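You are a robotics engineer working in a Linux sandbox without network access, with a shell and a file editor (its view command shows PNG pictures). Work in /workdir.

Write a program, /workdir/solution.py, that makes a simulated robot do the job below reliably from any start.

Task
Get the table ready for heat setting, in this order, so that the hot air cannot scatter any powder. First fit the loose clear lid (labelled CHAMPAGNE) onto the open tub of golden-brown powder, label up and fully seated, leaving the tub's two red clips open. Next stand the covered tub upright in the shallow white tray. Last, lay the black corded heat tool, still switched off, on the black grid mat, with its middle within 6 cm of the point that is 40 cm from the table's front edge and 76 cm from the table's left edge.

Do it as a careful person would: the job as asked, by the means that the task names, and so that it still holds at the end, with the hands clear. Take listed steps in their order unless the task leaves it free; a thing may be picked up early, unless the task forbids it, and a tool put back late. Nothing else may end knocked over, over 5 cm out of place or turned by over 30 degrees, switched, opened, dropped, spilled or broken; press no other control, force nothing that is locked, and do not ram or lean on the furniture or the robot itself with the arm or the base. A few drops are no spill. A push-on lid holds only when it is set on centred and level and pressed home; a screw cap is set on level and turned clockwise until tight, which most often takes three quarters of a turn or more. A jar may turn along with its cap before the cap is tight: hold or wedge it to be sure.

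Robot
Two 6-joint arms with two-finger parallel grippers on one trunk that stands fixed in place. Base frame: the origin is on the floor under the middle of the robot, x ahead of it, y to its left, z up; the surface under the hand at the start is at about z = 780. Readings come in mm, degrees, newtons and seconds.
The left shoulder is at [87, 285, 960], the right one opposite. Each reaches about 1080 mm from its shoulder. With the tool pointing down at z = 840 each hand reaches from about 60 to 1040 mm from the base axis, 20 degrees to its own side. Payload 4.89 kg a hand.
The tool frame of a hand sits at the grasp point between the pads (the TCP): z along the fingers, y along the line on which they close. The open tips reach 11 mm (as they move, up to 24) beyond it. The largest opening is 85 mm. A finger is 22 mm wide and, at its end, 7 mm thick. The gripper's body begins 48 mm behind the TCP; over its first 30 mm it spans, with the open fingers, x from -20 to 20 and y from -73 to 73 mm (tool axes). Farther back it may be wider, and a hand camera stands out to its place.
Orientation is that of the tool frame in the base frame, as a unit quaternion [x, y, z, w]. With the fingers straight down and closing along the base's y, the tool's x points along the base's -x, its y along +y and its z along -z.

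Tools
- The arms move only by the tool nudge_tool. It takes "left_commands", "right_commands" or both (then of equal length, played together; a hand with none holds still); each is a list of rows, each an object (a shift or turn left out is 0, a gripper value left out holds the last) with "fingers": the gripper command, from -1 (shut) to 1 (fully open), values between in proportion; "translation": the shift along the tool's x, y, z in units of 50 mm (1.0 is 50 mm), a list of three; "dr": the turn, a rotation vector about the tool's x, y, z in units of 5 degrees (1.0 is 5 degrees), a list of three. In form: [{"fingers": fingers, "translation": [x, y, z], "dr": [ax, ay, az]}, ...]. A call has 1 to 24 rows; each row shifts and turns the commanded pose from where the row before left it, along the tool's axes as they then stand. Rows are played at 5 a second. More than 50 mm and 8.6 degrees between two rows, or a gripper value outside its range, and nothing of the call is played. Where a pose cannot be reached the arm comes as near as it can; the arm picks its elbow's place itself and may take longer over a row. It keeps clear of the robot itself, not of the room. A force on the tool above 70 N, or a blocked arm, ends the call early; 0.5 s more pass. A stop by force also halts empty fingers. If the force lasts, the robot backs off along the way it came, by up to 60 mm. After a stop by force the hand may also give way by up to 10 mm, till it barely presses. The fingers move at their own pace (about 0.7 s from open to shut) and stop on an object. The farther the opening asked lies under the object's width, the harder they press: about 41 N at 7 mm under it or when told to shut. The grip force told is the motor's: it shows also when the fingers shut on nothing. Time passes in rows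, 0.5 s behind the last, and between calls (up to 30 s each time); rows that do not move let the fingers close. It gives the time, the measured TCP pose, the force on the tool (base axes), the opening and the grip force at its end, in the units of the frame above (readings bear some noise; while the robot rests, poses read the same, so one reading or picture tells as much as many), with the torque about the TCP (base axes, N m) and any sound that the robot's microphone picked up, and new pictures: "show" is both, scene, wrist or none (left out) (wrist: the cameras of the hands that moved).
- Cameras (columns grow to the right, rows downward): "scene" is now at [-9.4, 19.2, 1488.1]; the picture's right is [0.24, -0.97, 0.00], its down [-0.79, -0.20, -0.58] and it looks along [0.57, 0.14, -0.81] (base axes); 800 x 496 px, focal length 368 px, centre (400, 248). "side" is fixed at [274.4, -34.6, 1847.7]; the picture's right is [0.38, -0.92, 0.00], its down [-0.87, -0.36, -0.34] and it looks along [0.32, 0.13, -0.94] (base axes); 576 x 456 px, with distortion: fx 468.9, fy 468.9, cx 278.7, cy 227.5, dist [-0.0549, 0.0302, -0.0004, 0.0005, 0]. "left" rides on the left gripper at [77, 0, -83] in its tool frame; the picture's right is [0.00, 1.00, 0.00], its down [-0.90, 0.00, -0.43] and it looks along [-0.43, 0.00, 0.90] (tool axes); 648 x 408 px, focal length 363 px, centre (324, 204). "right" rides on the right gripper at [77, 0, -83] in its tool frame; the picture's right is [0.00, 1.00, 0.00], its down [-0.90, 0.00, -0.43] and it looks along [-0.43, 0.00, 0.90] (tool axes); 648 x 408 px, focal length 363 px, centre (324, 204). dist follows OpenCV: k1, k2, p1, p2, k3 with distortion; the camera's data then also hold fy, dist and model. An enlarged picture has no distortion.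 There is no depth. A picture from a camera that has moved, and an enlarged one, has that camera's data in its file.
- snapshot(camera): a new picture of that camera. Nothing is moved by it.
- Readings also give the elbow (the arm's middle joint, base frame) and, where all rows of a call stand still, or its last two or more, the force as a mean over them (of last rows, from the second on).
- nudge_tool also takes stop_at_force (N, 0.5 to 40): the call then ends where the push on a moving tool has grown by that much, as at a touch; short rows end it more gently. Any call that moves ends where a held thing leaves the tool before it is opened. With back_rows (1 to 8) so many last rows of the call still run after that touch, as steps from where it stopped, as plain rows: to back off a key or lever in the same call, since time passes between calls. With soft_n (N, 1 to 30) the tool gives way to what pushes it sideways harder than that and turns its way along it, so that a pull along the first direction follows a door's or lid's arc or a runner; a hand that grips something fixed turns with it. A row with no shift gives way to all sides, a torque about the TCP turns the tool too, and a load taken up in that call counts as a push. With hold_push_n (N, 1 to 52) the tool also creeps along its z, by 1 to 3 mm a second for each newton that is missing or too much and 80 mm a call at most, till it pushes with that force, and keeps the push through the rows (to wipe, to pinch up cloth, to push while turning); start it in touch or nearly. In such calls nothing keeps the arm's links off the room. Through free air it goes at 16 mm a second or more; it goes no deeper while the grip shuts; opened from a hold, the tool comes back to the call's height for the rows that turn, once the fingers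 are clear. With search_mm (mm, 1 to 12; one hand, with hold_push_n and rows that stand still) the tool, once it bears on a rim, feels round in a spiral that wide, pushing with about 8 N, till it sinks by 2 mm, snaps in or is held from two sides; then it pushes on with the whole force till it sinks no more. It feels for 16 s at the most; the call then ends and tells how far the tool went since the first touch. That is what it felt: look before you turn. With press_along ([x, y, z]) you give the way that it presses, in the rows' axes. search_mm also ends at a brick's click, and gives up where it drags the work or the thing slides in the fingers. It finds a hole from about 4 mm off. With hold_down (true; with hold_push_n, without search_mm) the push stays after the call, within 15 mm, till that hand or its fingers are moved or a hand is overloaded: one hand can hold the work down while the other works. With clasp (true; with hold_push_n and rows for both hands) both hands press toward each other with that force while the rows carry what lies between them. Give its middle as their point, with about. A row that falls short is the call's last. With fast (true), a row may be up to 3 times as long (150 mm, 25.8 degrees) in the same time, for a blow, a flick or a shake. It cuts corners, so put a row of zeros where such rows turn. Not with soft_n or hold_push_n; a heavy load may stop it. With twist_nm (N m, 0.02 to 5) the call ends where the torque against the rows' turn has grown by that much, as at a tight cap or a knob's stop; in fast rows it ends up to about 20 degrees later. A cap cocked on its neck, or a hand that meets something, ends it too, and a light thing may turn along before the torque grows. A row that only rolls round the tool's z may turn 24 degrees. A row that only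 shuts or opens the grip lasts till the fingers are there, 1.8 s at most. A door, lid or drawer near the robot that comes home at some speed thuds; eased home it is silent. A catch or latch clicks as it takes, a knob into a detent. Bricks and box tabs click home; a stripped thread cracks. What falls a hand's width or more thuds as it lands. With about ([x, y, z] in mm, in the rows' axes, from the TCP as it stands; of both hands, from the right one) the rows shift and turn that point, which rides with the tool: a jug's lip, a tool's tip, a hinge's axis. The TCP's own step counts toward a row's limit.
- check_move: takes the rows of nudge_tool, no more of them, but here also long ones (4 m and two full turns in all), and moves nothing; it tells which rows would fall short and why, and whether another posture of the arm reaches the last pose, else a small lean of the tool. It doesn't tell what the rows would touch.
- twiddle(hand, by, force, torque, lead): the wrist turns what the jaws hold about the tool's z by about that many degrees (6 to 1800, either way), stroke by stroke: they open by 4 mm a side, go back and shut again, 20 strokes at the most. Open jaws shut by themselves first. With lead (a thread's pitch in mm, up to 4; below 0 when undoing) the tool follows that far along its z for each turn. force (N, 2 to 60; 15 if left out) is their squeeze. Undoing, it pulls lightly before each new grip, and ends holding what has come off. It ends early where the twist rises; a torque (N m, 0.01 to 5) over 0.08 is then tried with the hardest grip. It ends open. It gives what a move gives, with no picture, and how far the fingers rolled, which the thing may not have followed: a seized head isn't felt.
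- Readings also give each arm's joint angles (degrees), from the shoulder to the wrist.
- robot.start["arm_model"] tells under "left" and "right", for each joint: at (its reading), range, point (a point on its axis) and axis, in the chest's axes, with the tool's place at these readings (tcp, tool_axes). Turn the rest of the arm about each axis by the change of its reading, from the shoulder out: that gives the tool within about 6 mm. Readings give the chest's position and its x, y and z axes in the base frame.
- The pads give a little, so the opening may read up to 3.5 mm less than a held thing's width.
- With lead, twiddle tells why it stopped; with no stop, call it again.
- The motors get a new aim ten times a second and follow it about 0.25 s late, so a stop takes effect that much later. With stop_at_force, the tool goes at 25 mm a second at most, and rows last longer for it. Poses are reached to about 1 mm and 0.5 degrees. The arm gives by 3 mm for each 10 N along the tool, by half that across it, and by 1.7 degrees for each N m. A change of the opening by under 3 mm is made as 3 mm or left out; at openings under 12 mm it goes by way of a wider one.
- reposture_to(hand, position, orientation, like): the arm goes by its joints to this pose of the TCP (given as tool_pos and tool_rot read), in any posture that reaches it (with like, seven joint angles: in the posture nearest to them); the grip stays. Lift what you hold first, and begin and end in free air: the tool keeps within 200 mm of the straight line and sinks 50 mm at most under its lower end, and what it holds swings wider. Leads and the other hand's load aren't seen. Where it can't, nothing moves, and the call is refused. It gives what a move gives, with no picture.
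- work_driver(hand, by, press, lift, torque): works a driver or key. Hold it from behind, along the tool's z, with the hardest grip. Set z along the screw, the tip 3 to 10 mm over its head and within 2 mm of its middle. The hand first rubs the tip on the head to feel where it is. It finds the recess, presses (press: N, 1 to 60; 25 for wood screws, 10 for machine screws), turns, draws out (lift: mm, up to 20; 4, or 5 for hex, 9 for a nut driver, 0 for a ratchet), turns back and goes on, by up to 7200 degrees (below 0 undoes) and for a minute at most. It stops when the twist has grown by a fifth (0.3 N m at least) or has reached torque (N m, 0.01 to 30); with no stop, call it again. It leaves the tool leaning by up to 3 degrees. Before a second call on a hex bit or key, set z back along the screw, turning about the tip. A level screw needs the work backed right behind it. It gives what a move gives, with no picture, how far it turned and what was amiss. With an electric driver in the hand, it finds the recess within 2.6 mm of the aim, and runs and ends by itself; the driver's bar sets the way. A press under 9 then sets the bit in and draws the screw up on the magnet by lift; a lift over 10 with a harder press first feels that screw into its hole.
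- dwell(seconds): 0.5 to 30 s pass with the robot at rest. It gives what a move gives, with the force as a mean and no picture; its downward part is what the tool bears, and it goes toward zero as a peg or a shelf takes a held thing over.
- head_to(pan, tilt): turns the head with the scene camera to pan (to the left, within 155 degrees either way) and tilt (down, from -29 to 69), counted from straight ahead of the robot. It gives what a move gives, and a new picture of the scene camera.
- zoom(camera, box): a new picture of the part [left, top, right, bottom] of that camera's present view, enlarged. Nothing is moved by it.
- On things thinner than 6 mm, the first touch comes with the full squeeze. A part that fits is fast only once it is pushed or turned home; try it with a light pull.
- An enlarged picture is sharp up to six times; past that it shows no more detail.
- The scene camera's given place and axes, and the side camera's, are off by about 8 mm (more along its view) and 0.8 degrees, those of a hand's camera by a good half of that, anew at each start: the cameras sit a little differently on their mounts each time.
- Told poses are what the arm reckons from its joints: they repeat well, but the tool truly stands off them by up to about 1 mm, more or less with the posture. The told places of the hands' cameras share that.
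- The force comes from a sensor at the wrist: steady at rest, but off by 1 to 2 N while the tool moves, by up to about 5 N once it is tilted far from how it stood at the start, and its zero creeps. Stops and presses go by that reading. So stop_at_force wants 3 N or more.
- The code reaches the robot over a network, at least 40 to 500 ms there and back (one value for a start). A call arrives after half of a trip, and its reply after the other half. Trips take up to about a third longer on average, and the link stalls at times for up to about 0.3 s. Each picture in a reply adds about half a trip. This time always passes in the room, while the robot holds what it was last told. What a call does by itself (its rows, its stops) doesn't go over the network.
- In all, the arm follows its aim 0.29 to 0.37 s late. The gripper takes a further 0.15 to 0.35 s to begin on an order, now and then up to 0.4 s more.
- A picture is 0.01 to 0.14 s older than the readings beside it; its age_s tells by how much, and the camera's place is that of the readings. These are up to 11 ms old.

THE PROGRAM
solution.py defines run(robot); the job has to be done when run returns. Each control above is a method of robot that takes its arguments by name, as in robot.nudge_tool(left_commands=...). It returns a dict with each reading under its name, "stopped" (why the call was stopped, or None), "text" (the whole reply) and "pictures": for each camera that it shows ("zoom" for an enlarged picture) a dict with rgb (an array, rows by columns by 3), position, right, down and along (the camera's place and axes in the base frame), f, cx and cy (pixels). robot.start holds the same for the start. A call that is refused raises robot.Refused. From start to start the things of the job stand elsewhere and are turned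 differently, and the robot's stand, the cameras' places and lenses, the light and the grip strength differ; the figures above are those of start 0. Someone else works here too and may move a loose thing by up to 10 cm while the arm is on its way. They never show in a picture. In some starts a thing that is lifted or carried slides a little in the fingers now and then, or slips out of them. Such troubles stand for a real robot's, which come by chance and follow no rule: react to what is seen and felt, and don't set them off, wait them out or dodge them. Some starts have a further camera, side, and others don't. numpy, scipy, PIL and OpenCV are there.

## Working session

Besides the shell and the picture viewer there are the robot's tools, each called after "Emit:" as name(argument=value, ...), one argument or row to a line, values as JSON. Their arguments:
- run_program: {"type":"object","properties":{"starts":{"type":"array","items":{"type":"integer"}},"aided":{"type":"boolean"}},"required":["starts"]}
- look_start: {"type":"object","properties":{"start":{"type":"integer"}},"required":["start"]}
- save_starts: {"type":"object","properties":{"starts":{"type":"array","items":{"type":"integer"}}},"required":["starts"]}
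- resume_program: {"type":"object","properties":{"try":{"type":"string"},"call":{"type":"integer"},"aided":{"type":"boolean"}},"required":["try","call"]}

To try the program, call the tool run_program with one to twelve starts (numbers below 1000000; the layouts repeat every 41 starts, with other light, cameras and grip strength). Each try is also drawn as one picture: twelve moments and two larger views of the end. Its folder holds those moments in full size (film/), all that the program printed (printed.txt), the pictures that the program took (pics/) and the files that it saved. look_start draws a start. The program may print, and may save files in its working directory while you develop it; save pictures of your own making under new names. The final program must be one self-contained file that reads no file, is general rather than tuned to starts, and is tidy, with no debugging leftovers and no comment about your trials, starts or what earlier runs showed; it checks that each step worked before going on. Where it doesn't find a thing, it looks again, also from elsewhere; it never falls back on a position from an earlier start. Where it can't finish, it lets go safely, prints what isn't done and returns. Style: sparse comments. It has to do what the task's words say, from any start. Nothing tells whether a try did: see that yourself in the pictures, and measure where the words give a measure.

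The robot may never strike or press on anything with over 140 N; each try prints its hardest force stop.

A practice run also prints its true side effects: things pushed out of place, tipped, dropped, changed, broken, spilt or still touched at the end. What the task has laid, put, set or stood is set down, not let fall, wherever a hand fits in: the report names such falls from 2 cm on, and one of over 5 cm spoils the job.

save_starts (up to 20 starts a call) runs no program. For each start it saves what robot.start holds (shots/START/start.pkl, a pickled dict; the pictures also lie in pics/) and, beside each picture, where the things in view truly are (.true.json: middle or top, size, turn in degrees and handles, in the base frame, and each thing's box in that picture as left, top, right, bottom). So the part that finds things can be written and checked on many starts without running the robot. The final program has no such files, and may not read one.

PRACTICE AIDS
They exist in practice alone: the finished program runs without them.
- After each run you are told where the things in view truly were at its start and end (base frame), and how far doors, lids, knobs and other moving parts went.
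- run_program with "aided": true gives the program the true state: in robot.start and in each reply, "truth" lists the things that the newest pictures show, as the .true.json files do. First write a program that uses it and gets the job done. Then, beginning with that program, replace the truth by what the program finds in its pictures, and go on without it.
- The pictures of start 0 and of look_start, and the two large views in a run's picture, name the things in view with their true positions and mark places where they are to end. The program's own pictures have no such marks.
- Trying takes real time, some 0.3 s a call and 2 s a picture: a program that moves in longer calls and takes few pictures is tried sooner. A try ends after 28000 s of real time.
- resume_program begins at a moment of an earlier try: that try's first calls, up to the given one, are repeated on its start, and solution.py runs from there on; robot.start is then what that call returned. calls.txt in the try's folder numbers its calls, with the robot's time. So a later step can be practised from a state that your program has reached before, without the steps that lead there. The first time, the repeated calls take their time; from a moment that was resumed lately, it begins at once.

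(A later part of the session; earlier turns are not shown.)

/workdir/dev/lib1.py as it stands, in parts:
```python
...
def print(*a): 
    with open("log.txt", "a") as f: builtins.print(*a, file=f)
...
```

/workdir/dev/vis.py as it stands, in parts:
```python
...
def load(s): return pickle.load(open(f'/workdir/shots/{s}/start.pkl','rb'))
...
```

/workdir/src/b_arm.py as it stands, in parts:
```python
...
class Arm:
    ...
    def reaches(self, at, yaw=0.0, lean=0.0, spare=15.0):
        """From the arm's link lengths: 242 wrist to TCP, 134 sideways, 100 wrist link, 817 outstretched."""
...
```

```bash
cd /workdir && cat src/b_arm.py; cat src/z_dev.py; cat build.py
```

```text
# ---------------------------------------------------------------- the arms

CAMERA_MOUNT = np.array([77.0, 0.0, -83.0])
CAMERA_AXIS = np.array([-0.43, 0.0, 0.903])
OPEN = 85.0
CLEAR_Z = 880.0


def attitude(yaw, lean=0.0, roll=0.0):
    """Fingers down and closing across yaw; a positive lean swings the tips towards yaw."""
    return turned(yaw, lean, roll) @ np.diag([-1.0, 1.0, -1.0])


class Arm:
    def __init__(self, robot, side, last_seen):
        self.robot, self.side, self.last_seen, self.reply = robot, side, last_seen, robot.start
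        self.sign = 1 if side == 'left' else -1
        self.base = np.array([60.0, 420.0 * self.sign, 960.0])
        self.rest = np.array([430.0, 780.0, 1110.0] if side == 'left' else [450.0, -600.0, 1100.0])
        self.asked, self.gains = OPEN, np.ones(3)
        self.held = self.came_from = self.camera_error = None
        self.heard_snap = False

    def read(self, name):
        return np.array(self.reply[f'{self.side}_{name}'], float)

    @property
    def at(self):
        return self.read('tool_pos')

    @property
    def rotation(self):
        return Rotation.from_quat(self.read('tool_rot')).as_matrix()

    @property
    def angles(self):
        return self.angles_of(self.rotation)

    def angles_of(self, rotation):
        yaw, pitch, roll = Rotation.from_matrix(rotation @ attitude(0)).as_euler('ZYX', degrees=True)
        return np.array([self.nearest_yaw(self.at, yaw, 360), -pitch, roll])

    def bearing(self, point):
        return heading(point - self.base)

    def nearest_yaw(self, point, yaw, period=180):
        """The equivalent of yaw that twists the wrist least."""
        return self.bearing(point) + wrap(yaw - self.bearing(point), period)

    def facing(self, thing):
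        """The same pose of a two-ended thing, told from the end that suits the wrist."""
        yaw = self.nearest_yaw(thing.at, thing.yaw)
        sign = 1 if abs(wrap(yaw - thing.yaw)) < 90 else -1
        return thing._replace(yaw=yaw, lean=sign * thing.lean, roll=sign * thing.roll)

    def reaches(self, at, yaw=0.0, lean=0.0, spare=15.0):
        """From the arm's link lengths: 242 wrist to TCP, 134 sideways, 100 wrist link, 817 outstretched."""
        fingers = attitude(yaw, lean)[:, 2]
        wrist = at - 242 * fingers - self.base
        span = np.hypot(*wrist[:2])
        if span < 280:
            return False
        plane = turned(heading(wrist) + self.sign * np.degrees(np.arcsin(134 / span)))[:, 0]
        tilt = np.arctan2(fingers @ plane, -fingers[2])
        stretch = np.hypot(np.sqrt(span ** 2 - 134 ** 2) - 100 * np.cos(tilt), wrist[2] - 100 * np.sin(tilt))
        return stretch < 817 - spare

    def play(self, rows, **options):
        """Plays the rows and keeps track of what is held; False if they were stopped."""
        for first in range(0, len(rows), 24):
            part = [dict(row, fingers=self.asked / 42.5 - 1) for row in rows[first:first + 24]]
            self.reply = self.robot.nudge_tool(**{f'{self.side}_commands': part}, **options)
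            self.heard_snap |= 'snap' in self.reply['text']
            stopped = self.reply['stopped'] or ''
            if self.held:
                self.last_seen[self.held.name] = at_height(self.at, self.held.z)
                if 'left the tool' in stopped or self.read('gripper_force') < 5:
                    name, self.held = self.held.name, None
                    raise Setback(f'the {name} slipped out of the hand')
            if stopped:
                return False
        return True

    def rows_to(self, at, angles, step):
        start, shift = self.angles, at - self.at
        count = int(max(np.linalg.norm(shift) / step, np.abs(angles - start).sum() / min(7.5, step / 4 + 1))) + 1
        rows, rotation = [], self.rotation
        for k in range(1, count + 1):
            following = attitude(*(start + (angles - start) * k / count))
            turn = Rotation.from_matrix(rotation.T @ following).as_rotvec(degrees=True)
            rows.append({'translation': list(rotation.T @ shift / count / 50), 'dr': list(turn / 5)})
            rotation = following
        return rows

    def go(self, at, yaw=None, lean=0.0, roll=0.0, step=45.0, within=4.0):
        """A straight move through free air, corrected until the hand is there. No yaw: no turn."""
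        angles = self.angles if yaw is None else np.array([yaw, lean, roll])
        for _ in range(3):
            if not self.play(self.rows_to(at, angles, step)):
                raise Setback(f'the {self.side} arm was stopped')
            if np.linalg.norm(self.at - at) < within:
                return
        if np.linalg.norm(self.at - at) > 4:
            raise Setback(f'the {self.side} arm fell short')

    def to_height(self, z, step=45.0):
        self.go(at_height(self.at, z), step=step)

    def travel(self, at, *angles):
        """Goes there with an empty hand, clear of the things on the table."""
        if self.at[2] < CLEAR_Z - 5:
            self.to_height(CLEAR_Z)
        if at[2] < CLEAR_Z - 5:
            self.go(at_height(at, CLEAR_Z), *angles)
        self.go(at, *angles)

    def park(self):
        if apart(self.at, self.rest) > 10:
            self.travel(self.rest, self.bearing(self.rest))

    def feel(self, shift, force=4.0, step=3.0):
        """Shifts the hand slowly until it bears on something; True if it does."""
        count = int(np.linalg.norm(shift) / step) + 1
        return not self.play([{'translation': list(self.rotation.T @ shift / count / 50)}] * count, stop_at_force=force)

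    def lower(self, z, force=4.0, step=3.0):
        return self.feel(UP * (z - self.at[2]), force, step)

    def grip(self, opening):
        self.held = None
        if opening != self.asked:
            self.asked = opening
            self.play([{}])

    def take(self, model, opening, least, most):
        self.grip(opening)
        if not least < self.read('opening') < most:
            raise Setback(f'the fingers missed the {model.name}')
        self.held, self.came_from = model, self.at

    def let_go(self):
        self.grip(min(OPEN, float(self.read('opening')) + 24))
        if self.at[2] < CLEAR_Z - 5:
            self.to_height(CLEAR_Z, step=25)
        self.grip(OPEN)

    def put_back(self):
        """Sets down whatever is held, if possible where it came from, and lifts the hand clear."""
        with suppress(Setback):
            if self.held and apart(self.at, self.came_from) > 5:
                self.to_height(max(self.at[2], CLEAR_Z - 15), step=10)
                self.go(at_height(self.came_from, self.at[2]), step=20)
        with suppress(Setback):
            if self.held:
                self.lower(TABLE_Z + 10, force=8)
        with suppress(Setback):
            self.let_go()

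    def corrected(self, picture):
        error = 0 if self.camera_error is None else self.rotation @ self.camera_error
        return dict(picture, position=np.asarray(picture['position'], float) - error, gains=self.gains)

    def picture(self):
        return self.corrected(self.robot.snapshot(camera=self.side)['pictures'][self.side])

    def zoom(self, picture, place):
        return self.corrected(self.robot.zoom(camera=self.side, box=box_around(picture, place, 135))['pictures']['zoom'])

    def view_pose(self, point, swing):
        """A pose that has the point in the middle of the hand camera's picture, or None."""
        for yaw, lean in product(self.bearing(point) + np.array([swing, 0]), (0, 10, -10, 20, -20, 30)):
            at = point - attitude(yaw, lean) @ (CAMERA_MOUNT + 330 * CAMERA_AXIS)
            if self.reaches(at, yaw, lean):
                return at, yaw, lean
        return None


# ==== development harness
import builtins as _b, traceback as _tb, time as _time
np.set_printoptions(precision=1, suppress=True, linewidth=200)
def _fmt(a):
    if isinstance(a, tuple) and hasattr(a, '_fields'): return '(' + ' '.join(_fmt(v) for v in a) + ')'
    if isinstance(a, list): return '[' + ', '.join(_fmt(v) for v in a) + ']'
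    if isinstance(a, (float, np.floating)): return '%.2f' % a
    return str(a)
def note(*a):
    with open('log.txt', 'a') as f: _b.print('  #', *[_fmt(v) for v in a], file=f)
    if a[0] == 'SETBACK': _b.print(*a)
class _Proxy:
    def __init__(s, r): s._r, s.start, s.Refused, s.n = r, r.start, r.Refused, 0
    def __getattr__(s, name):
        def call(**k):
            r = getattr(s._r, name)(**k); s.n += 1
            side = 'right' if 'right_commands' in k else 'left'
            extra = [l[:110] for l in r['text'].split('\n') if not l.startswith(('left', 'right', 'time', 'chest', 'head', 'taken'))]
            line = f'{s.n} {name}'
            if name in ('nudge_tool', 'dwell'):
                line = f"{s.n} {side[0].upper()} t{r['time']} {r[side + '_tool_pos']} F{r[side + '_ft_force']} o{r[side + '_opening']} g{r[side + '_gripper_force']} {k.get('stop_at_force', '')} {extra or ''}"
            else: line += f" {k}"
            with open('log.txt', 'a') as f:
                _b.print(line, file=f)
                for t in r.get('truth', []) if r.get('pictures') else []:
                    if t['name'] in ('champagne powder tub', 'champagne tub lid', 'heat tool', 'powder catch tray'): _b.print('      T', t['name'], t.get('centre'), t.get('yaw'), file=f)
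            return r
        return call
_run = run
def run(robot):
    t0 = _time.time()
    try: _run(_Proxy(robot))
    except Exception: _b.print(_tb.format_exc()[-1500:])
    note('real time', _time.time() - t0)
import sys,re
s=''.join(open(f'/workdir/src/{n}.py').read() for n in ('a_see','b_arm','c_job'))
if 'final' in sys.argv:
    s=re.sub(r'^ *note\(.*\n','',s,flags=re.M)
else: s+=open('/workdir/src/z_dev.py').read()
open('/workdir/solution.py','w').write(s); compile(s,'solution.py','exec'); print(len(s.splitlines()),'lines')
```

```bash
cd /workdir && cat src/a_see.py
```

```text
"""Lid onto the powder tub, tub into the tray, heat tool onto the mat. Units: mm, degrees, N."""
from collections import namedtuple
from contextlib import suppress
from itertools import cycle, product

import cv2
import numpy as np
from scipy.spatial.transform import Rotation

TABLE_Z = 780.0
MAT_Z = 786.0
WOOD = np.array([186.0, 160.0, 127.0])
UP = np.array([0.0, 0.0, 1.0])
SIGNS = (1, -1)
QUADRANTS = list(product(SIGNS, SIGNS))

# yaw is the direction of a thing's long axis (of the heat tool: towards its cord).
Sighting = namedtuple('Sighting', 'at yaw score lean roll', defaults=(0.0, 0.0))


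class Setback(Exception):
    """A step went wrong and may be tried again."""


class DeadEnd(Exception):
    """Trying again would not help."""


def wrap(angle, period=360):
    return (angle + period / 2) % period - period / 2


def turned(yaw, lean=0.0, roll=0.0):
    """A rotation matrix; a positive lean raises the end that yaw points to."""
    return Rotation.from_euler('ZYX', np.transpose([yaw, -lean, roll]), degrees=True).as_matrix()


def heading(vector):
    return np.degrees(np.arctan2(vector[1], vector[0]))


def apart(a, b):
    return np.hypot(a[0] - b[0], a[1] - b[1])


def at_height(point, z):
    return np.array([point[0], point[1], z], float)


def ramp(x, low, high):
    return np.clip((x - low) / (high - low), 0, 1)


# ---------------------------------------------------------------- finding things by their colours

# A cue: in the plane at height z, a colour map is higher in one box than in another box (or than
# a number) by about `scale`. Boxes are (u, v, length, width) in the thing's own frame. The more
# easily glare or the background spoils a cue, the higher its floor.
Cue = namedtuple('Cue', 'colour z box against scale floor', defaults=(0.0,))
Model = namedtuple('Model', 'name z radius yaws least cues')
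HALF_TURN, FULL_TURN = np.arange(0, 180, 7.5), np.arange(0, 360, 7.5)


def on_four_sides(colour, z, frame, against, scale, floor):
    """A cue for each side of a frame, given as (half length, half width, thickness)."""
    def sides(a, b, t):
        return [(s * a, 0, t, 1.5 * b) for s in SIGNS] + [(0, s * b, 1.5 * a, t) for s in SIGNS]
    others = [against] * 4 if np.isscalar(against) else sides(*against)
    return [Cue(colour, z, box, other, scale, floor) for box, other in zip(sides(*frame), others)]


def table_edge(boxes, outward, floor):
    """Along an edge the table is lighter than the wooden floor beside it."""
    cues = []
    for box in boxes:
        beside = tuple(np.add(box, (*outward, 0, 0)))
        cues += [Cue('light', TABLE_Z, box, beside, 0.25, floor), Cue('brown', TABLE_Z, box, 0.5, 0.3, floor),
                 Cue('brown', TABLE_Z, beside, 0.7, 0.2, floor)]
    return cues


OPEN_CLIPS = [*[Cue('red', 822, (s * 13, t * 52, 26, 16), (s * 45, t * 52, 20, 16), 0.4, 0.01) for s, t in QUADRANTS],
              *[Cue('red', 822, (0, s * 52, 52, 16), (0, s * 20, 70, 24), 0.3, 0.02) for s in SIGNS],
              *[Cue('grey', 818, (s * 53, 0, 8, 40), 0, 0.5, 0.3) for s in SIGNS]]
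TUB = Model('tub', 820, 80, HALF_TURN, 0.75, OPEN_CLIPS + [
    Cue('brown', 812, (s * 19, t * 12, 36, 24), 0.5, 0.3, 0.02) for s, t in QUADRANTS])
COVERED_TUB = Model('covered tub', 820, 80, HALF_TURN, 0.45, OPEN_CLIPS + [
    Cue('brown', 812, (s * 21, t * 13, 40, 26), 0, 0.6, 0.1) for s, t in QUADRANTS])
LID = Model('lid', 790, 85, HALF_TURN, 0.55, [
    *on_four_sides('grey', 790, (52, 35, 9), (66, 49, 10), 0.4, 0.02),
    *on_four_sides('light', 790, (65, 48, 10), (52, 35, 6), 0.2, 0.1),
    *on_four_sides('pale', 790, (52, 35, 12), 0, 1.0, 0.02),
    *[Cue('brown', 790, (0, s * 21, 70, 10), 0, 0.5, 0.3) for s in SIGNS],
    Cue('white', 790, (0, 0, 64, 24), 0, 0.3)])
LID_LABEL = Model('lid', 812, 85, HALF_TURN, 0.75, [
    *[Cue('blue', 812, (s * 15, 0, 28, 10), (s * 15, t * 17, 28, 10), 0.25, 0.02) for s, t in QUADRANTS],
    *[Cue('blue', 812, (s * 21, 0, 14, 10), (s * 42, 0, 10, 10), 0.25, 0.1) for s in SIGNS],
    *[Cue('white', 812, (s * 15, 0, 28, 10), 0, 0.6, 0.02) for s in SIGNS],
    *on_four_sides('pale', 812, (50, 34, 14), 0, 0.5, 0.2)])
TRAY_RIM = Model('tray', 795, 140, HALF_TURN, 0.4, on_four_sides('white', 801, (84, 60, 20), (104, 80, 20), 0.8, 0.05))
TRAY = TRAY_RIM._replace(least=0.72, cues=TRAY_RIM.cues + [
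    *[Cue('white', 790, (s * 45, t * 33, 80, 56), 0, 0.8) for s, t in QUADRANTS],
    Cue('light', 785, (0, 0, 120, 80), (0, 0, 176, 128), 0.05, 0.3)])
TRAY_END = Model('tray', 801, 130, FULL_TURN, 0.6, [
    *[Cue('white', 801, (-84, s * 22, 10, 40), (-101, s * 22, 10, 40), 0.6, 0.02) for s in SIGNS],
    *[Cue('white', 801, (-64, s * 62, 24, 8), (-64, s * 75, 24, 8), 0.6, 0.02) for s in SIGNS]])
HEAT_TOOL = Model('heat tool', 810, 150, FULL_TURN, 0.6, [
    *[Cue('dark', 810, (u, 0, 36, 32), 0, 0.8) for u in (-68, 38, 80)],
    *[Cue('teal', 820, (-41, 0, 16, 36), (u, 0, 20, 30), 0.3) for u in (-66, -20)],
    Cue('teal', 810, (114, 0, 22, 16), (70, 0, 50, 30), 0.2, 0.05),
    Cue('copper', 810, (-116, 0, 22, 20), (-70, 0, 30, 30), 0.3, 0.05),
    *[Cue('dark', 810, (20, s * 13, 150, 16), (20, s * 32, 150, 16), 0.8, 0.25) for s in SIGNS]])
HEAT_TOOL_RING = Model('heat tool', 810, 90, FULL_TURN, 0.4, [
    Cue('teal', 826, (-41, s * 14, 10, 10), (u, s * v, 10, 10), 0.4, 0.01)
    for s, (u, v) in product(SIGNS, [(-62, 14), (-20, 14), (-41, 38)])])
TABLE_CORNER = Model("table's corner", TABLE_Z, 170, [0], 0.6,
                     table_edge([(9, v, 16, 50) for v in (-27, -80, -130)], (-18, 0), 0.02)
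                     + table_edge([(u, -9, 50, 16) for u in (27, 80, 130)], (0, 18), 0.02))
TABLE_FRONT = Model("table's front edge", TABLE_Z, 170, [0], 0.75,
                    table_edge([(9, v, 16, 60) for v in (-120, -60, 0, 60, 120)], (-18, 0), 0.1))


def camera_matrix(picture):
    """The 3 x 4 matrix from the base frame to pixels."""
    axes = np.array([picture['right'], picture['down'], picture['along']], float)
    lens = np.array([[picture['f'], 0, picture['cx'] - 0.5], [0, picture['f'], picture['cy'] - 0.5], [0, 0, 1]])
    return lens @ np.c_[axes, -axes @ np.asarray(picture['position'], float)]


def box_around(picture, place, half_width):
    """The part of a picture that shows so many mm on both sides of a place."""
    u, v, depth = camera_matrix(picture) @ (*place, 1)
    size = np.array(picture['rgb'].shape[1::-1])
    half = np.minimum(half_width * picture['f'] / abs(depth) * np.array([1, 0.63]), size / 2)
    middle = np.clip((u / depth, v / depth), half, size - half)
    return [int(edge) for edge in (*(middle - half), *(middle + half))]


def wood_gains(picture):
    """The gains that give the wood along the table's front its usual colour, whatever the camera and the light."""
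    strip = [(x, y, TABLE_Z, 1) for x in range(400, 570, 10) for y in range(-530, 940, 10)]
    u, v, depth = camera_matrix(picture) @ np.transpose(strip)
    rows, columns = (v / depth).astype(int), (u / depth).astype(int)
    height, width = picture['rgb'].shape[:2]
    shown = (depth > 0) & (0 < rows) & (rows < height) & (0 < columns) & (columns < width)
    colours = picture['rgb'][rows[shown], columns[shown]]
    if len(colours) < 30:
        return np.ones(3)
    return WOOD / np.median(colours[colours[:, 1] > 0.7 * np.percentile(colours[:, 1], 75)], axis=0)


def colour_maps(picture):
    rgb, gains = cv2.GaussianBlur(picture['rgb'].astype(np.float32), (0, 0), 0.7), picture['gains'].astype(np.float32)
    clipped = ramp(rgb.min(2, keepdims=True), 232, 252)
    r, g, b = np.log(rgb * (gains + (gains.max() - gains) * clipped) + 12).transpose(2, 0, 1)
    grey = ramp(np.maximum(r - b, 1.6 * (g - b)), 0.32, 0.08)
    return {'light': np.maximum(g - 4.3, 0), 'blue': b, 'grey': grey, 'pale': ramp(g, 4.2, 4.7),
            'white': grey * ramp(g, 4.5, 4.9), 'dark': ramp(r - b, 0.4, 0.2) * ramp(g, 4.95, 4.55),
            'red': ramp(r - g, 0.14, 0.5), 'copper': ramp(r - b, 0.3, 0.7),
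            'teal': ramp(g - r, 0.08, 0.26) * ramp(abs(g - b), 0.22, 0.1) * ramp(g, 5.2, 4.9),
            'brown': (1 - grey) * ramp(g, 3.6, 4.1) * ramp(r - g, 0.42, 0.3)}


def top_view(image, matrix, z, centre, grid, half):
    """The plane at height z seen from above; `grid` takes a step in columns and rows to mm."""
    plane = np.array([[*grid[0], 0], [*grid[1], 0], [0, 0, z], [0, 0, 1]])
    plane[:2, 2] = centre[:2] - grid @ [half, half]
    return cv2.warpPerspective(image, matrix @ plane, (2 * half + 1,) * 2,
                               flags=cv2.INTER_LINEAR | cv2.WARP_INVERSE_MAP)


def best_at_yaw(model, maps, matrix, centre, radius, yaw, step, shun=()):
    reach, margin = int(radius / step), int(model.radius / step)
    grid = turned(yaw)[:2, :2] * step
    views = {(colour, z): top_view(maps[colour], matrix, z, centre, grid, reach + margin)
             for colour, z in {cue[:2] for cue in model.cues}}

    def mean(cue, box):
        if np.isscalar(box):
            return box
        u, v, length, width = np.array(box) / step
        column, row = margin + int(round(u)), margin + int(round(v))
        blurred = cv2.blur(views[cue[:2]], (int(length / 2) * 2 + 1, int(width / 2) * 2 + 1))
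        return blurred[row:row + 2 * reach + 1, column:column + 2 * reach + 1]

    score = cv2.circle(np.zeros((2 * reach + 1,) * 2, np.float32), (reach, reach), reach, 1, -1)
    for place in shun:
        column, row = np.linalg.solve(grid, place[:2] - centre[:2]) + reach
        cv2.circle(score, (int(column), int(row)), int(60 / step), 0, -1)
    for cue in model.cues:
        excess = np.maximum(mean(cue, cue.box) - mean(cue, cue.against), 0)
        score *= cue.floor + (1 - cue.floor) * np.tanh(excess / cue.scale)
    row, column = np.unravel_index(np.argmax(score), score.shape)
    place = centre[:2] + grid @ [column - reach, row - reach]
    return Sighting(at_height(place, model.z), yaw, float(score[row, column]) ** (1 / len(model.cues)))


def best_of(sightings):
    return max(sightings, key=lambda sighting: sighting.score)


def detect(model, picture, centre, radius, shun=()):
    """The best match within `radius` of `centre`, away from the places in `shun`."""
    view = model, colour_maps(picture), camera_matrix(picture)
    rough = best_of(best_at_yaw(*view, np.asarray(centre, float), radius, yaw, 3.0, shun) for yaw in model.yaws)
    return best_of(best_at_yaw(*view, rough.at, 10, rough.yaw + turn, 1.0) for turn in range(-9, 10))


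def still_there(model, picture, thing):
    """Whether a last look shows the thing as it was found."""
    seen = detect(model._replace(yaws=thing.yaw + np.arange(-15, 16, 7.5)), picture, thing.at, 60)
    note('still there', model.name, seen, thing)
    return seen.score > model.least and apart(seen.at, thing.at) < 15 and abs(seen.yaw - thing.yaw) < 14


# ---------------------------------------------------------------- measuring the lid and the rim

# A line: a rounded rectangle at a depth under the thing's top, brighter (1) or darker (-1) than
# its flanks. The lid has its gasket and a ridge, the tub its rim.
Line = namedtuple('Line', 'half_length half_width corner depth flank sign')
LID_LINES = [Line(51.75, 35.4, 12.8, 0.6, 1.5, -1), Line(46.2, 29.5, 9.0, 4.15, 1.3, 1)]
RIM_LINES = [Line(49.5, 33.1, 11.0, 0.0, 1.3, 1)]


def line_points(line, count):
    """Points inside, on and outside a line, as an array of 3 by 4 * count by 3."""
    a, b, r = line[:3]
    arc = np.pi * r / 2
    s = (np.arange(count) + 0.5) / count * (a + b - 2 * r + arc)
    angle = np.clip((s - (b - r)) / r, 0, np.pi / 2)
    normal = np.c_[np.cos(angle), np.sin(angle)]
    core = np.c_[a - r - np.maximum(s - (b - r) - arc, 0), np.minimum(s, b - r)]
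    rings = [np.concatenate([(core + (r + k * line.flank) * normal) * q for q in QUADRANTS]) for k in (-1, 0, 1)]
    return np.dstack([rings, np.full((3, 4 * count), -line.depth)])


def fit_lines(lines, picture, guess, shift, rise, turn, tilt=0.0, rounds=1):
    """The pose near a guess that lays the lines best on the picture; it rises along the line of sight."""
    image = cv2.GaussianBlur(np.log(picture['rgb'][..., 1:].astype(np.float32).mean(2) + 25), (0, 0), 0.7)
    matrix = camera_matrix(picture)
    signs = np.array([line.sign for line in lines])[:, None]
    sight = picture['position'] - guess.at
    moves = np.eye(6)
    moves[2, :3] = sight / sight[2]

    def ranked(poses, count):
        points = np.stack([line_points(line, count) for line in lines]).astype(np.float32)
        q = (matrix[:, :3] @ turned(*poses[:, 3:].T)).astype(np.float32) @ points.reshape(-1, 3).T
        q += (poses[:, :3] @ matrix[:, :3].T + matrix[:, 3]).astype(np.float32)[..., None]
        seen = cv2.remap(image, q[:, 0] / q[:, 2], q[:, 1] / q[:, 2], cv2.INTER_LINEAR,
                         borderMode=cv2.BORDER_REPLICATE).reshape(-1, *points.shape[:3])
        scores = np.tanh(signs * (seen[:, :, 1] - (seen[:, :, 0] + seen[:, :, 2]) / 2) / 0.25).mean((1, 2))
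        return poses[np.argsort(-scores)], float(scores.max())

    random = np.random.default_rng(0)
    spread = np.array([shift, shift, rise, turn, tilt, tilt], float)
    centre = np.array([*guess.at, guess.yaw, guess.lean, guess.roll])
    poses = np.concatenate([ranked(centre + spread * random.uniform(-1, 1, (20000, 6)) @ moves, 8)[0][:30 + 70 // rounds]
                            for _ in range(rounds)])
    jitter = np.minimum(spread, [1.2, 1.2, 2.0 + rise / 8, 1.5, 1 + tilt / 6, 1 + tilt / 6])
    for keep in (400, 200, 100, 50, 30, 20, 15, *[10] * 9):
        parents = poses[:keep]
        children = np.repeat(parents, 25, 0) + jitter * random.standard_normal((25 * len(parents), 6)) @ moves
        poses, score = ranked(np.r_[parents, children], 40 if keep < 60 else 12)
        jitter = jitter * 0.8
    return Sighting(poses[0, :3], poses[0, 3], score, *poses[0, 4:])


def fit_lid_lines(picture, guess, shift, rise):
    """The pose of a lid near a guess; it counts as level unless a tilt fits clearly better."""
    level = fit_lines(LID_LINES, picture, guess._replace(lean=0.0, roll=0.0), shift, rise, 10, rounds=3)
    tilted = fit_lines(LID_LINES, picture, guess, shift, rise, 15, 32, rounds=15)
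    return tilted if np.hypot(tilted.lean, tilted.roll) > 5.5 and tilted.score > level.score + 0.03 else level
```

```bash
cd /workdir && ls runs | tail -30; cat dev/lg.py; python3 dev/lg.py 016_start21 | grep -v "^[0-9]* [LR] t" | sed -n 1,110p | cut -c1-200
```

```text
008_start3
008_start7
008_start8
009_start24
009_start3
009_start7
010_start2
010_start27
010_start34
010_start5
011_start0
011_start1
012_start0
012_start1
012_start24
012_start7
013_start1
013_start12
013_start22
013_start24
013_start29
013_start7
016_start1
016_start1020
016_start1022
016_start21
016_start28
016_start29
016_start40
016_start8
import sys,glob,re
run=glob.glob(f'/workdir/runs/{sys.argv[1]}')[0]
a,b=(int(sys.argv[2]),int(sys.argv[3])) if len(sys.argv)>3 else (0,9999)
full=len(sys.argv)>3; n=0
for l in open(run+'/log.txt'):
    m=re.match(r'(\d+) ',l)
    if m: n=int(m[1])
    if not a<=n<=b: continue
    if l.startswith('      T') and 'T' not in sys.argv: continue
    if full or l.startswith('  #') or 'heard' in l: print((f'{n}' if l.startswith('  #') else '')+l.rstrip()[:190])
5  # gains [72.9 64.5 66.8] [105.1 103.9 107.6] [93.9 89.4 88.8]
7  # edge ([ 390.3 1043.7  780. ] 3 0.83 0.00 0.00)
8  # candidate lid [568.   50.6 790. ] ([568.4  49.7 790. ] 24.50 0.82 0.00 0.00)
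9  # candidate tub [720.1 171.8 820. ] ([720.2 170.8 820. ] 9.50 0.95 0.00 0.00)
10  # candidate tray [463.9 382.3 795. ] ([465.1 382.9 795. ] 73.00 0.85 0.00 0.00)
11  # candidate heat tool [ 771.2 -255.3  810. ] ([ 774.3 -255.9  810. ] 277.50 0.87 0.00 0.00)
13  # edge ([404.1   8.7 780. ] 1 0.83 0.00 0.00)
13  # goal [800.4 289.1 786. ] [ 390.3 1043.7  780. ] [404.1   8.7 780. ]
16  # spot ([554.   50.6 812. ] 28.00 0.96 0.00 0.00) ([568.1  48.7 790. ] 24.40 0.77 0.00 0.00)
21  # calibrate [([573.2  48.4 788.5] 24.49 0.77 0.00 0.00), ([567.9  52.3 788.6] 24.44 0.80 0.00 0.00)]
24  # lid ([570.6  50.4 791.9] 24.52 0.83 0.00 0.00)
28  # spot ([556.3  51.2 812. ] 28.00 0.97 0.00 0.00) ([569.9  51.4 793.7] 24.40 0.77 0.00 0.00)
30  # inspect tub [720.2 170.8 820. ] ([721.6 170.1 820. ] 12.00 0.82 0.00 0.00)
33  # rim ([721.1 169.3 827.4] 8.37 0.88 0.00 0.00)
37  # spot ([556.8  52.  812. ] 28.00 0.96 0.00 0.00) ([570.3  51.3 793.7] 24.44 0.77 0.00 0.00)
40  # lid ([570.6  50.4 791.7] 24.51 0.82 0.00 0.00)
46  # clips 0 0
51  # hover ([720.8 169.1 827.3] 8.26 0.66 0.00 0.00)
51  # held ([720.6 169.4 890.9] 8.66 0.84 1.29 0.75) [721.3 169.8 897.6] [8.7 0.1 0.2]
53  # touch 0 0 [-0.5 -0.2  1.8]
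54  # press [-0.5 -0.9 -0.7] True
60  # lid ([721.2 168.5 830.2] 8.56 0.85 0.00 0.00)
63  # spot ([723.8 163.7 812. ] 11.50 0.97 0.00 0.00) ([720.2 169.3 831.7] 8.61 0.86 0.00 0.00)
65  # inspect tray [465.1 382.9 795. ] ([463.9 382.3 795. ] 73.00 0.75 0.00 0.00)
67  # lid ([721.  168.6 830.1] 8.61 0.85 0.00 0.00)
67  # off [129.2 308.4  35.1]
73  # clips 7093 7266
77  # still there tray ([470.8 394.8 801. ] 73.00 0.58 0.00 0.00) ([463.9 382.3 795. ] 73.00 0.75 0.00 0.00)
77  # SETBACK stand_tub the tray is not where it was
85  # spot ([729.4 163.6 812. ] 75.00 0.97 0.00 0.00) ([721.5 170.2 831. ] 72.72 0.85 0.00 0.00)
87  # inspect tray [463.9 382.3 795. ] ([464.8 382.  795. ] 73.00 0.80 0.00 0.00)
89  # lid ([721.6 169.4 829.9] -107.13 0.77 0.00 0.00)
89  # off [128.2 307.7  34.9]
95  # clips 6818 6885
100  # still there tray ([472.1 395.4 801. ] 72.00 0.58 0.00 0.00) ([464.8 382.  795. ] 73.00 0.80 0.00 0.00)
102  # floor [464.6 382.2 832.8]
107  # spot ([469.3 388.2 812. ] 77.00 0.97 0.00 0.00) ([464.1 383.5 829.8] 72.84 0.82 0.00 0.00)
107  # tray around ([462.8 382.8 795. ] 73.00 0.57 0.00 0.00)
109  # lid ([465.3 383.2 827.9] 72.89 0.67 0.00 0.00)
109  # off [ 1.   2.2 32.9]
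112  # inspect heat tool [ 774.3 -255.9  810. ] ([ 770.6 -251.3  810. ] 278.50 0.88 0.00 0.00)
115  # still there heat tool ([ 773.9 -253.9  810. ] 280.50 0.91 0.00 0.00) ([ 770.6 -251.3  810. ] 278.50 0.88 0.00 0.00)
123  # laid [800.3 -23.1 821.5]
129  # inspect heat tool [800.3 -23.1 810. ] ([797.    0.9 810. ] 284.00 0.75 0.00 0.00)
133  # still there heat tool ([787.7  10.9 810. ] 283.50 0.93 0.00 0.00) ([797.    0.9 810. ] 284.00 0.75 0.00 0.00)
141  # laid [799.9 -20.9 814.5]
147  # inspect heat tool [799.9 -20.9 810. ] ([795.  13. 810.] 285.00 0.73 0.00 0.00)
151  # still there heat tool ([785.5  22.4 810. ] 285.50 0.93 0.00 0.00) ([795.  13. 810.] 285.00 0.73 0.00 0.00)
159  # laid [799.1 -21.7 815.6]
165  # inspect heat tool [799.1 -21.7 810. ] ([793.2  11.9 810. ] 285.00 0.73 0.00 0.00)
169  # still there heat tool ([783.6  20.8 810. ] 283.00 0.93 0.00 0.00) ([793.2  11.9 810. ] 285.00 0.73 0.00 0.00)
177  # laid [801.1 -23.6 814.8]
180  # SETBACK lay_tool the heat tool is not at its place
183  # inspect heat tool [801.1 -23.6 810. ] ([795.2  10.  810. ] 285.00 0.74 0.00 0.00)
187  # still there heat tool ([786.6  19.8 810. ] 286.50 0.93 0.00 0.00) ([795.2  10.  810. ] 285.00 0.74 0.00 0.00)
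195  # laid [799.5 -22.1 814.6]
201  # inspect heat tool [799.5 -22.1 810. ] ([793.6  11.5 810. ] 285.00 0.73 0.00 0.00)
205  # still there heat tool ([784.1  20.8 810. ] 284.50 0.93 0.00 0.00) ([793.6  11.5 810. ] 285.00 0.73 0.00 0.00)
213  # laid [800.7 -22.2 815.5]
219  # inspect heat tool [800.7 -22.2 810. ] ([794.8  11.4 810. ] 285.00 0.74 0.00 0.00)
223  # still there heat tool ([786.3  21.1 810. ] 285.50 0.93 0.00 0.00) ([794.8  11.4 810. ] 285.00 0.74 0.00 0.00)
231  # laid [799.3 -21.7 815. ]
237  # inspect heat tool [799.3 -21.7 810. ] ([794.6  11.2 810. ] 285.00 0.73 0.00 0.00)
242  # still there heat tool ([785.1  20.6 810. ] 285.50 0.93 0.00 0.00) ([794.6  11.2 810. ] 285.00 0.73 0.00 0.00)
250  # laid [799.8 -21.1 814.3]
253  # SETBACK lay_tool the heat tool is not at its place
256  # inspect heat tool [799.8 -21.1 810. ] ([794.9  12.8 810. ] 285.00 0.73 0.00 0.00)
260  # still there heat tool ([784.4  21.9 810. ] 284.50 0.93 0.00 0.00) ([794.9  12.8 810. ] 285.00 0.73 0.00 0.00)
268  # laid [799.8 -22.6 815.7]
274  # inspect heat tool [799.8 -22.6 810. ] ([793.9  11.  810. ] 285.00 0.74 0.00 0.00)
278  # still there heat tool ([785.3  20.1 810. ] 285.00 0.93 0.00 0.00) ([793.9  11.  810. ] 285.00 0.74 0.00 0.00)
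286  # laid [801. -21. 815.]
292  # inspect heat tool [801. -21. 810.] ([795.4  11.7 810. ] 285.00 0.73 0.00 0.00)
296  # still there heat tool ([786.7  20.7 810. ] 285.00 0.93 0.00 0.00) ([795.4  11.7 810. ] 285.00 0.73 0.00 0.00)
304  # laid [799.8 -24.2 814.6]
311  # inspect heat tool [799.8 -24.2 810. ] ([795.4   7.7 810. ] 285.00 0.74 0.00 0.00)
316  # still there heat tool ([786.8  17.5 810. ] 286.50 0.93 0.00 0.00) ([795.4   7.7 810. ] 285.00 0.74 0.00 0.00)
324  # laid [798.6 -22.6 815.4]
327  # SETBACK lay_tool the heat tool is not at its place
330  # inspect heat tool [798.6 -22.6 810. ] ([793.7  11.3 810. ] 285.00 0.74 0.00 0.00)
335  # still there heat tool ([783.3  20.3 810. ] 283.50 0.93 0.00 0.00) ([793.7  11.3 810. ] 285.00 0.74 0.00 0.00)
343  # laid [799.  -23.  815.1]
349  # inspect heat tool [799. -23. 810.] ([793.6   8.7 810. ] 285.00 0.74 0.00 0.00)
353  # still there heat tool ([784.2  18.5 810. ] 284.50 0.93 0.00 0.00) ([793.6   8.7 810. ] 285.00 0.74 0.00 0.00)
361  # laid [799.6 -21.4 814.7]
367  # inspect heat tool [799.6 -21.4 810. ] ([793.7  12.2 810. ] 285.00 0.73 0.00 0.00)
371  # still there heat tool ([785.9  23.4 810. ] 287.50 0.93 0.00 0.00) ([793.7  12.2 810. ] 285.00 0.73 0.00 0.00)
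379  # laid [798.8 -22.5 815.8]
385  # inspect heat tool [798.8 -22.5 810. ] ([792.9  11.1 810. ] 285.00 0.73 0.00 0.00)
390  # still there heat tool ([782.3  21.1 810. ] 282.50 0.93 0.00 0.00) ([792.9  11.1 810. ] 285.00 0.73 0.00 0.00)
398  # laid [799.8 -21.9 814.8]
401  # SETBACK lay_tool the heat tool is not at its place
404  # inspect heat tool [799.8 -21.9 810. ] ([793.9  11.7 810. ] 285.00 0.73 0.00 0.00)
410  # still there heat tool ([785.3  20.8 810. ] 285.00 0.93 0.00 0.00) ([793.9  11.7 810. ] 285.00 0.73 0.00 0.00)
418  # laid [799.9 -20.2 815.6]
424  # inspect heat tool [799.9 -20.2 810. ] ([793.3  12.2 810. ] 285.00 0.73 0.00 0.00)
429  # still there heat tool ([783.8  22.1 810. ] 283.50 0.93 0.00 0.00) ([793.3  12.2 810. ] 285.00 0.73 0.00 0.00)
437  # laid [801.  -21.8 816.2]
443  # inspect heat tool [801.  -21.8 810. ] ([795.4  10.9 810. ] 285.00 0.73 0.00 0.00)
448  # still there heat tool ([786.5  20.9 810. ] 285.00 0.93 0.00 0.00) ([795.4  10.9 810. ] 285.00 0.73 0.00 0.00)
456  # laid [799.9 -20.4 815.4]
462  # inspect heat tool [799.9 -20.4 810. ] ([794.3  12.3 810. ] 285.00 0.73 0.00 0.00)
467  # still there heat tool ([785.7  21.9 810. ] 285.50 0.93 0.00 0.00) ([794.3  12.3 810. ] 285.00 0.73 0.00 0.00)
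475  # laid [801.  -24.7 814.4]
478  # SETBACK lay_tool the heat tool is not at its place
481  # inspect heat tool [801.  -24.7 810. ] ([796.1   9.2 810. ] 285.00 0.74 0.00 0.00)
487  # still there heat tool ([785.7  18.2 810. ] 283.50 0.93 0.00 0.00) ([796.1   9.2 810. ] 285.00 0.74 0.00 0.00)
495  # laid [798.4 -23.8 815. ]
501  # inspect heat tool [798.4 -23.8 810. ] ([794.    8.1 810. ] 285.00 0.74 0.00 0.00)
505  # still there heat tool ([783.3  18.2 810. ] 284.50 0.93 0.00 0.00) ([794.    8.1 810. ] 285.00 0.74 0.00 0.00)
```

```bash
cd /workdir && cat > dev/t13.py <<'EOF'
import sys; sys.path.insert(0,'/workdir')
import numpy as np, solution as S
class R: start={}
L,Rr=S.Arm(R,'left',{}),S.Arm(R,'right',{})
def spare(arm,at):
    for s in range(300,-100,-2):
        if arm.reaches(np.array(at,float),spare=s): return s
    return None
for z in (815,895,1150):
  print('z',z)
  for y in (-120,-80,-40,0,40,80,120):
    print(y,[(x,spare(L,(x,y,z)),spare(Rr,(x,y,z))) for x in (680,720,760,800,840)])
EOF
python3 dev/t13.py; python3 - <<'EOF'
import json,glob
f=sorted(glob.glob('/workdir/shots/21/pics/*scene.true.json')+glob.glob('/workdir/shots/21/*scene.true.json'))
print(f)
for t in json.load(open(f[0])) if f else []:
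    print(t if not isinstance(t,dict) else {k:v for k,v in t.items() if k!='box'})
EOF
```

```text
z 815
-120 [(680, 98, 232), (720, 68, 196), (760, 36, 160), (800, 4, 122), (840, -28, 84)]
-80 [(680, 124, 214), (720, 92, 178), (760, 60, 142), (800, 28, 106), (840, -6, 70)]
-40 [(680, 148, 194), (720, 116, 160), (760, 82, 124), (800, 48, 88), (840, 14, 52)]
0 [(680, 172, 172), (720, 138, 138), (760, 104, 104), (800, 70, 70), (840, 34, 34)]
40 [(680, 194, 148), (720, 160, 116), (760, 124, 82), (800, 88, 48), (840, 52, 14)]
80 [(680, 214, 124), (720, 178, 92), (760, 142, 60), (800, 106, 28), (840, 70, -6)]
120 [(680, 232, 98), (720, 196, 68), (760, 160, 36), (800, 122, 4), (840, 84, -28)]
z 895
-120 [(680, 84, 214), (720, 54, 178), (760, 22, 142), (800, -10, 106), (840, -42, 70)]
-80 [(680, 108, 196), (720, 78, 162), (760, 46, 126), (800, 14, 90), (840, -20, 54)]
-40 [(680, 132, 176), (720, 100, 142), (760, 68, 108), (800, 34, 74), (840, 0, 38)]
0 [(680, 156, 156), (720, 122, 122), (760, 88, 88), (800, 54, 54), (840, 20, 20)]
40 [(680, 176, 132), (720, 142, 100), (760, 108, 68), (800, 74, 34), (840, 38, 0)]
80 [(680, 196, 108), (720, 162, 78), (760, 126, 46), (800, 90, 14), (840, 54, -20)]
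120 [(680, 214, 84), (720, 178, 54), (760, 142, 22), (800, 106, -10), (840, 70, -42)]
z 1150
-120 [(680, -16, 96), (720, -42, 66), (760, -70, 36), (800, -98, 4), (840, None, -28)]
-80 [(680, 6, 82), (720, -22, 52), (760, -50, 22), (800, -78, -10), (840, None, -42)]
-40 [(680, 26, 64), (720, 0, 36), (760, -30, 6), (800, -60, -24), (840, -90, -56)]
0 [(680, 46, 46), (720, 18, 18), (760, -12, -12), (800, -42, -42), (840, -72, -72)]
40 [(680, 64, 26), (720, 36, 0), (760, 6, -30), (800, -24, -60), (840, -56, -90)]
80 [(680, 82, 6), (720, 52, -22), (760, 22, -50), (800, -10, -78), (840, -42, None)]
120 [(680, 96, -16), (720, 66, -42), (760, 36, -70), (800, 4, -98), (840, -28, None)]
['/workdir/shots/21/pics/000_scene.true.json']
time_s
things
```

```bash
cd /workdir && ls runs/016_start21 | head; ls shots | tr '\n' ' '
```

```text
calls.txt
film
film.png
log.txt
pics
printed.txt
solution.py
0 1 10 1000 1001 1002 1003 1004 1005 1006 1007 1008 1009 1010 1011 1012 1013 1014 1015 1016 1017 1018 1019 1020 1021 1022 1023 1024 1025 1026 1027 1028 1029 1030 1031 1032 1033 1034 1035 1036 1037 1038 1039 11 12 13 14 15 16 17 18 19 2 20 21 22 23 24 25 26 27 28 29 3 30 31 32 33 34 35 36 37 38 39 4 40 5 6 7 8 9 
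```

```bash
cd /workdir && python3 - <<'EOF'
import json,glob
d=json.load(open('/workdir/shots/21/pics/000_scene.true.json'))
for t in d['things']:
    print({k:v for k,v in t.items() if k!='box'})
EOF
```

```text
{'name': 'champagne powder tub', 'centre': [720.0, 169.0, 807.0], 'size': [77.0, 110.0, 42.0], 'yaw': 99.0, 'tilt': 0, 'foot_top_z': [786.0, 828.0]}
{'name': 'powder catch tray', 'centre': [464.0, 381.0, 791.0], 'size': [189.0, 140.0, 21.0], 'yaw': -106.0, 'tilt': 0, 'foot_top_z': [780.0, 801.0]}
{'name': 'heat tool', 'centre': [775.0, -251.0, 805.0], 'size': [242.0, 42.0, 49.0], 'yaw': -82.0, 'tilt': 0, 'foot_top_z': [780.0, 829.0]}
{'name': 'glass mat', 'top': [790.0, 295.0, 786.0], 'size': [180.0, 120.0], 'yaw': -90.0}
{'name': 'powder spoon', 'centre': [700.0, -135.0, 787.0], 'size': [140.0, 29.0, 14.0], 'yaw': 82.0, 'tilt': 0, 'foot_top_z': [780.0, 794.0], 'handles': [[697.0, -154.0, 787.0]]}
{'name': 'champagne tub lid', 'centre': [570.0, 50.0, 786.0], 'size': [88.0, 114.0, 12.0], 'yaw': -65.0, 'tilt': 0, 'foot_top_z': [780.0, 792.0]}
{'name': 'heat tool switch', 'centre': [776.0, -254.0, 835.0], 'moves': 'slides', 'axis': [-0.14, 0.99, 0.0], 'now': 0.0, 'shut_open': [0.0, 8.0]}
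{'name': 'thank you stamp', 'centre': [750.0, 519.0, 788.0], 'size': [34.0, 23.0, 3.0], 'yaw': -90.0, 'tilt': 0, 'foot_top_z': [787.0, 790.0]}
{'name': 'fine brush', 'centre': [685.0, -310.0, 785.0], 'size': [225.0, 9.0, 10.0], 'yaw': -88.0, 'tilt': 0, 'foot_top_z': [780.0, 790.0]}
{'name': 'right clip', 'centre': [712.0, 221.0, 816.0], 'handles': [[711.0, 227.0, 814.0]], 'moves': 'turns', 'axis': [-0.99, -0.15, 0.0], 'pivot': [714.0, 210.0, 816.0], 'now': 96.0, 'shut_open': [0.0, 95.0]}
{'name': 'love stamp', 'centre': [768.0, 527.0, 788.0], 'size': [34.0, 23.0, 3.0], 'yaw': -90.0, 'tilt': 0, 'foot_top_z': [787.0, 790.0]}
{'name': 'big dandelion stamp', 'centre': [779.0, 469.0, 788.0], 'size': [23.0, 52.0, 3.0], 'yaw': -90.0, 'tilt': 0, 'foot_top_z': [787.0, 790.0]}
{'name': 'second dandelion stamp', 'centre': [780.0, 488.0, 788.0], 'size': [33.0, 57.0, 3.0], 'yaw': -90.0, 'tilt': 0, 'foot_top_z': [787.0, 790.0]}
{'name': 'hello stamp', 'centre': [789.0, 541.0, 788.0], 'size': [24.0, 18.0, 3.0], 'yaw': -90.0, 'tilt': 0, 'foot_top_z': [787.0, 790.0]}
{'name': 'blank black card', 'centre': [715.0, 635.0, 780.0], 'corners': [[750.0, 596.0, 780.0], [746.0, 678.0, 780.0], [680.0, 674.0, 780.0], [684.0, 592.0, 780.0]], 'top_z': 780.0, 'own_corners': [[680.0, 674.0, 780.0], [684.0, 592.0, 780.0], [750.0, 596.0, 780.0], [746.0, 678.0, 780.0]], 'lies_open': 1.0}
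{'name': 'left clip', 'centre': [728.0, 119.0, 822.0], 'handles': [[729.0, 113.0, 824.0]], 'moves': 'turns', 'axis': [0.99, 0.15, 0.0], 'pivot': [726.0, 128.0, 816.0], 'now': 62.0, 'shut_open': [0.0, 95.0]}
```

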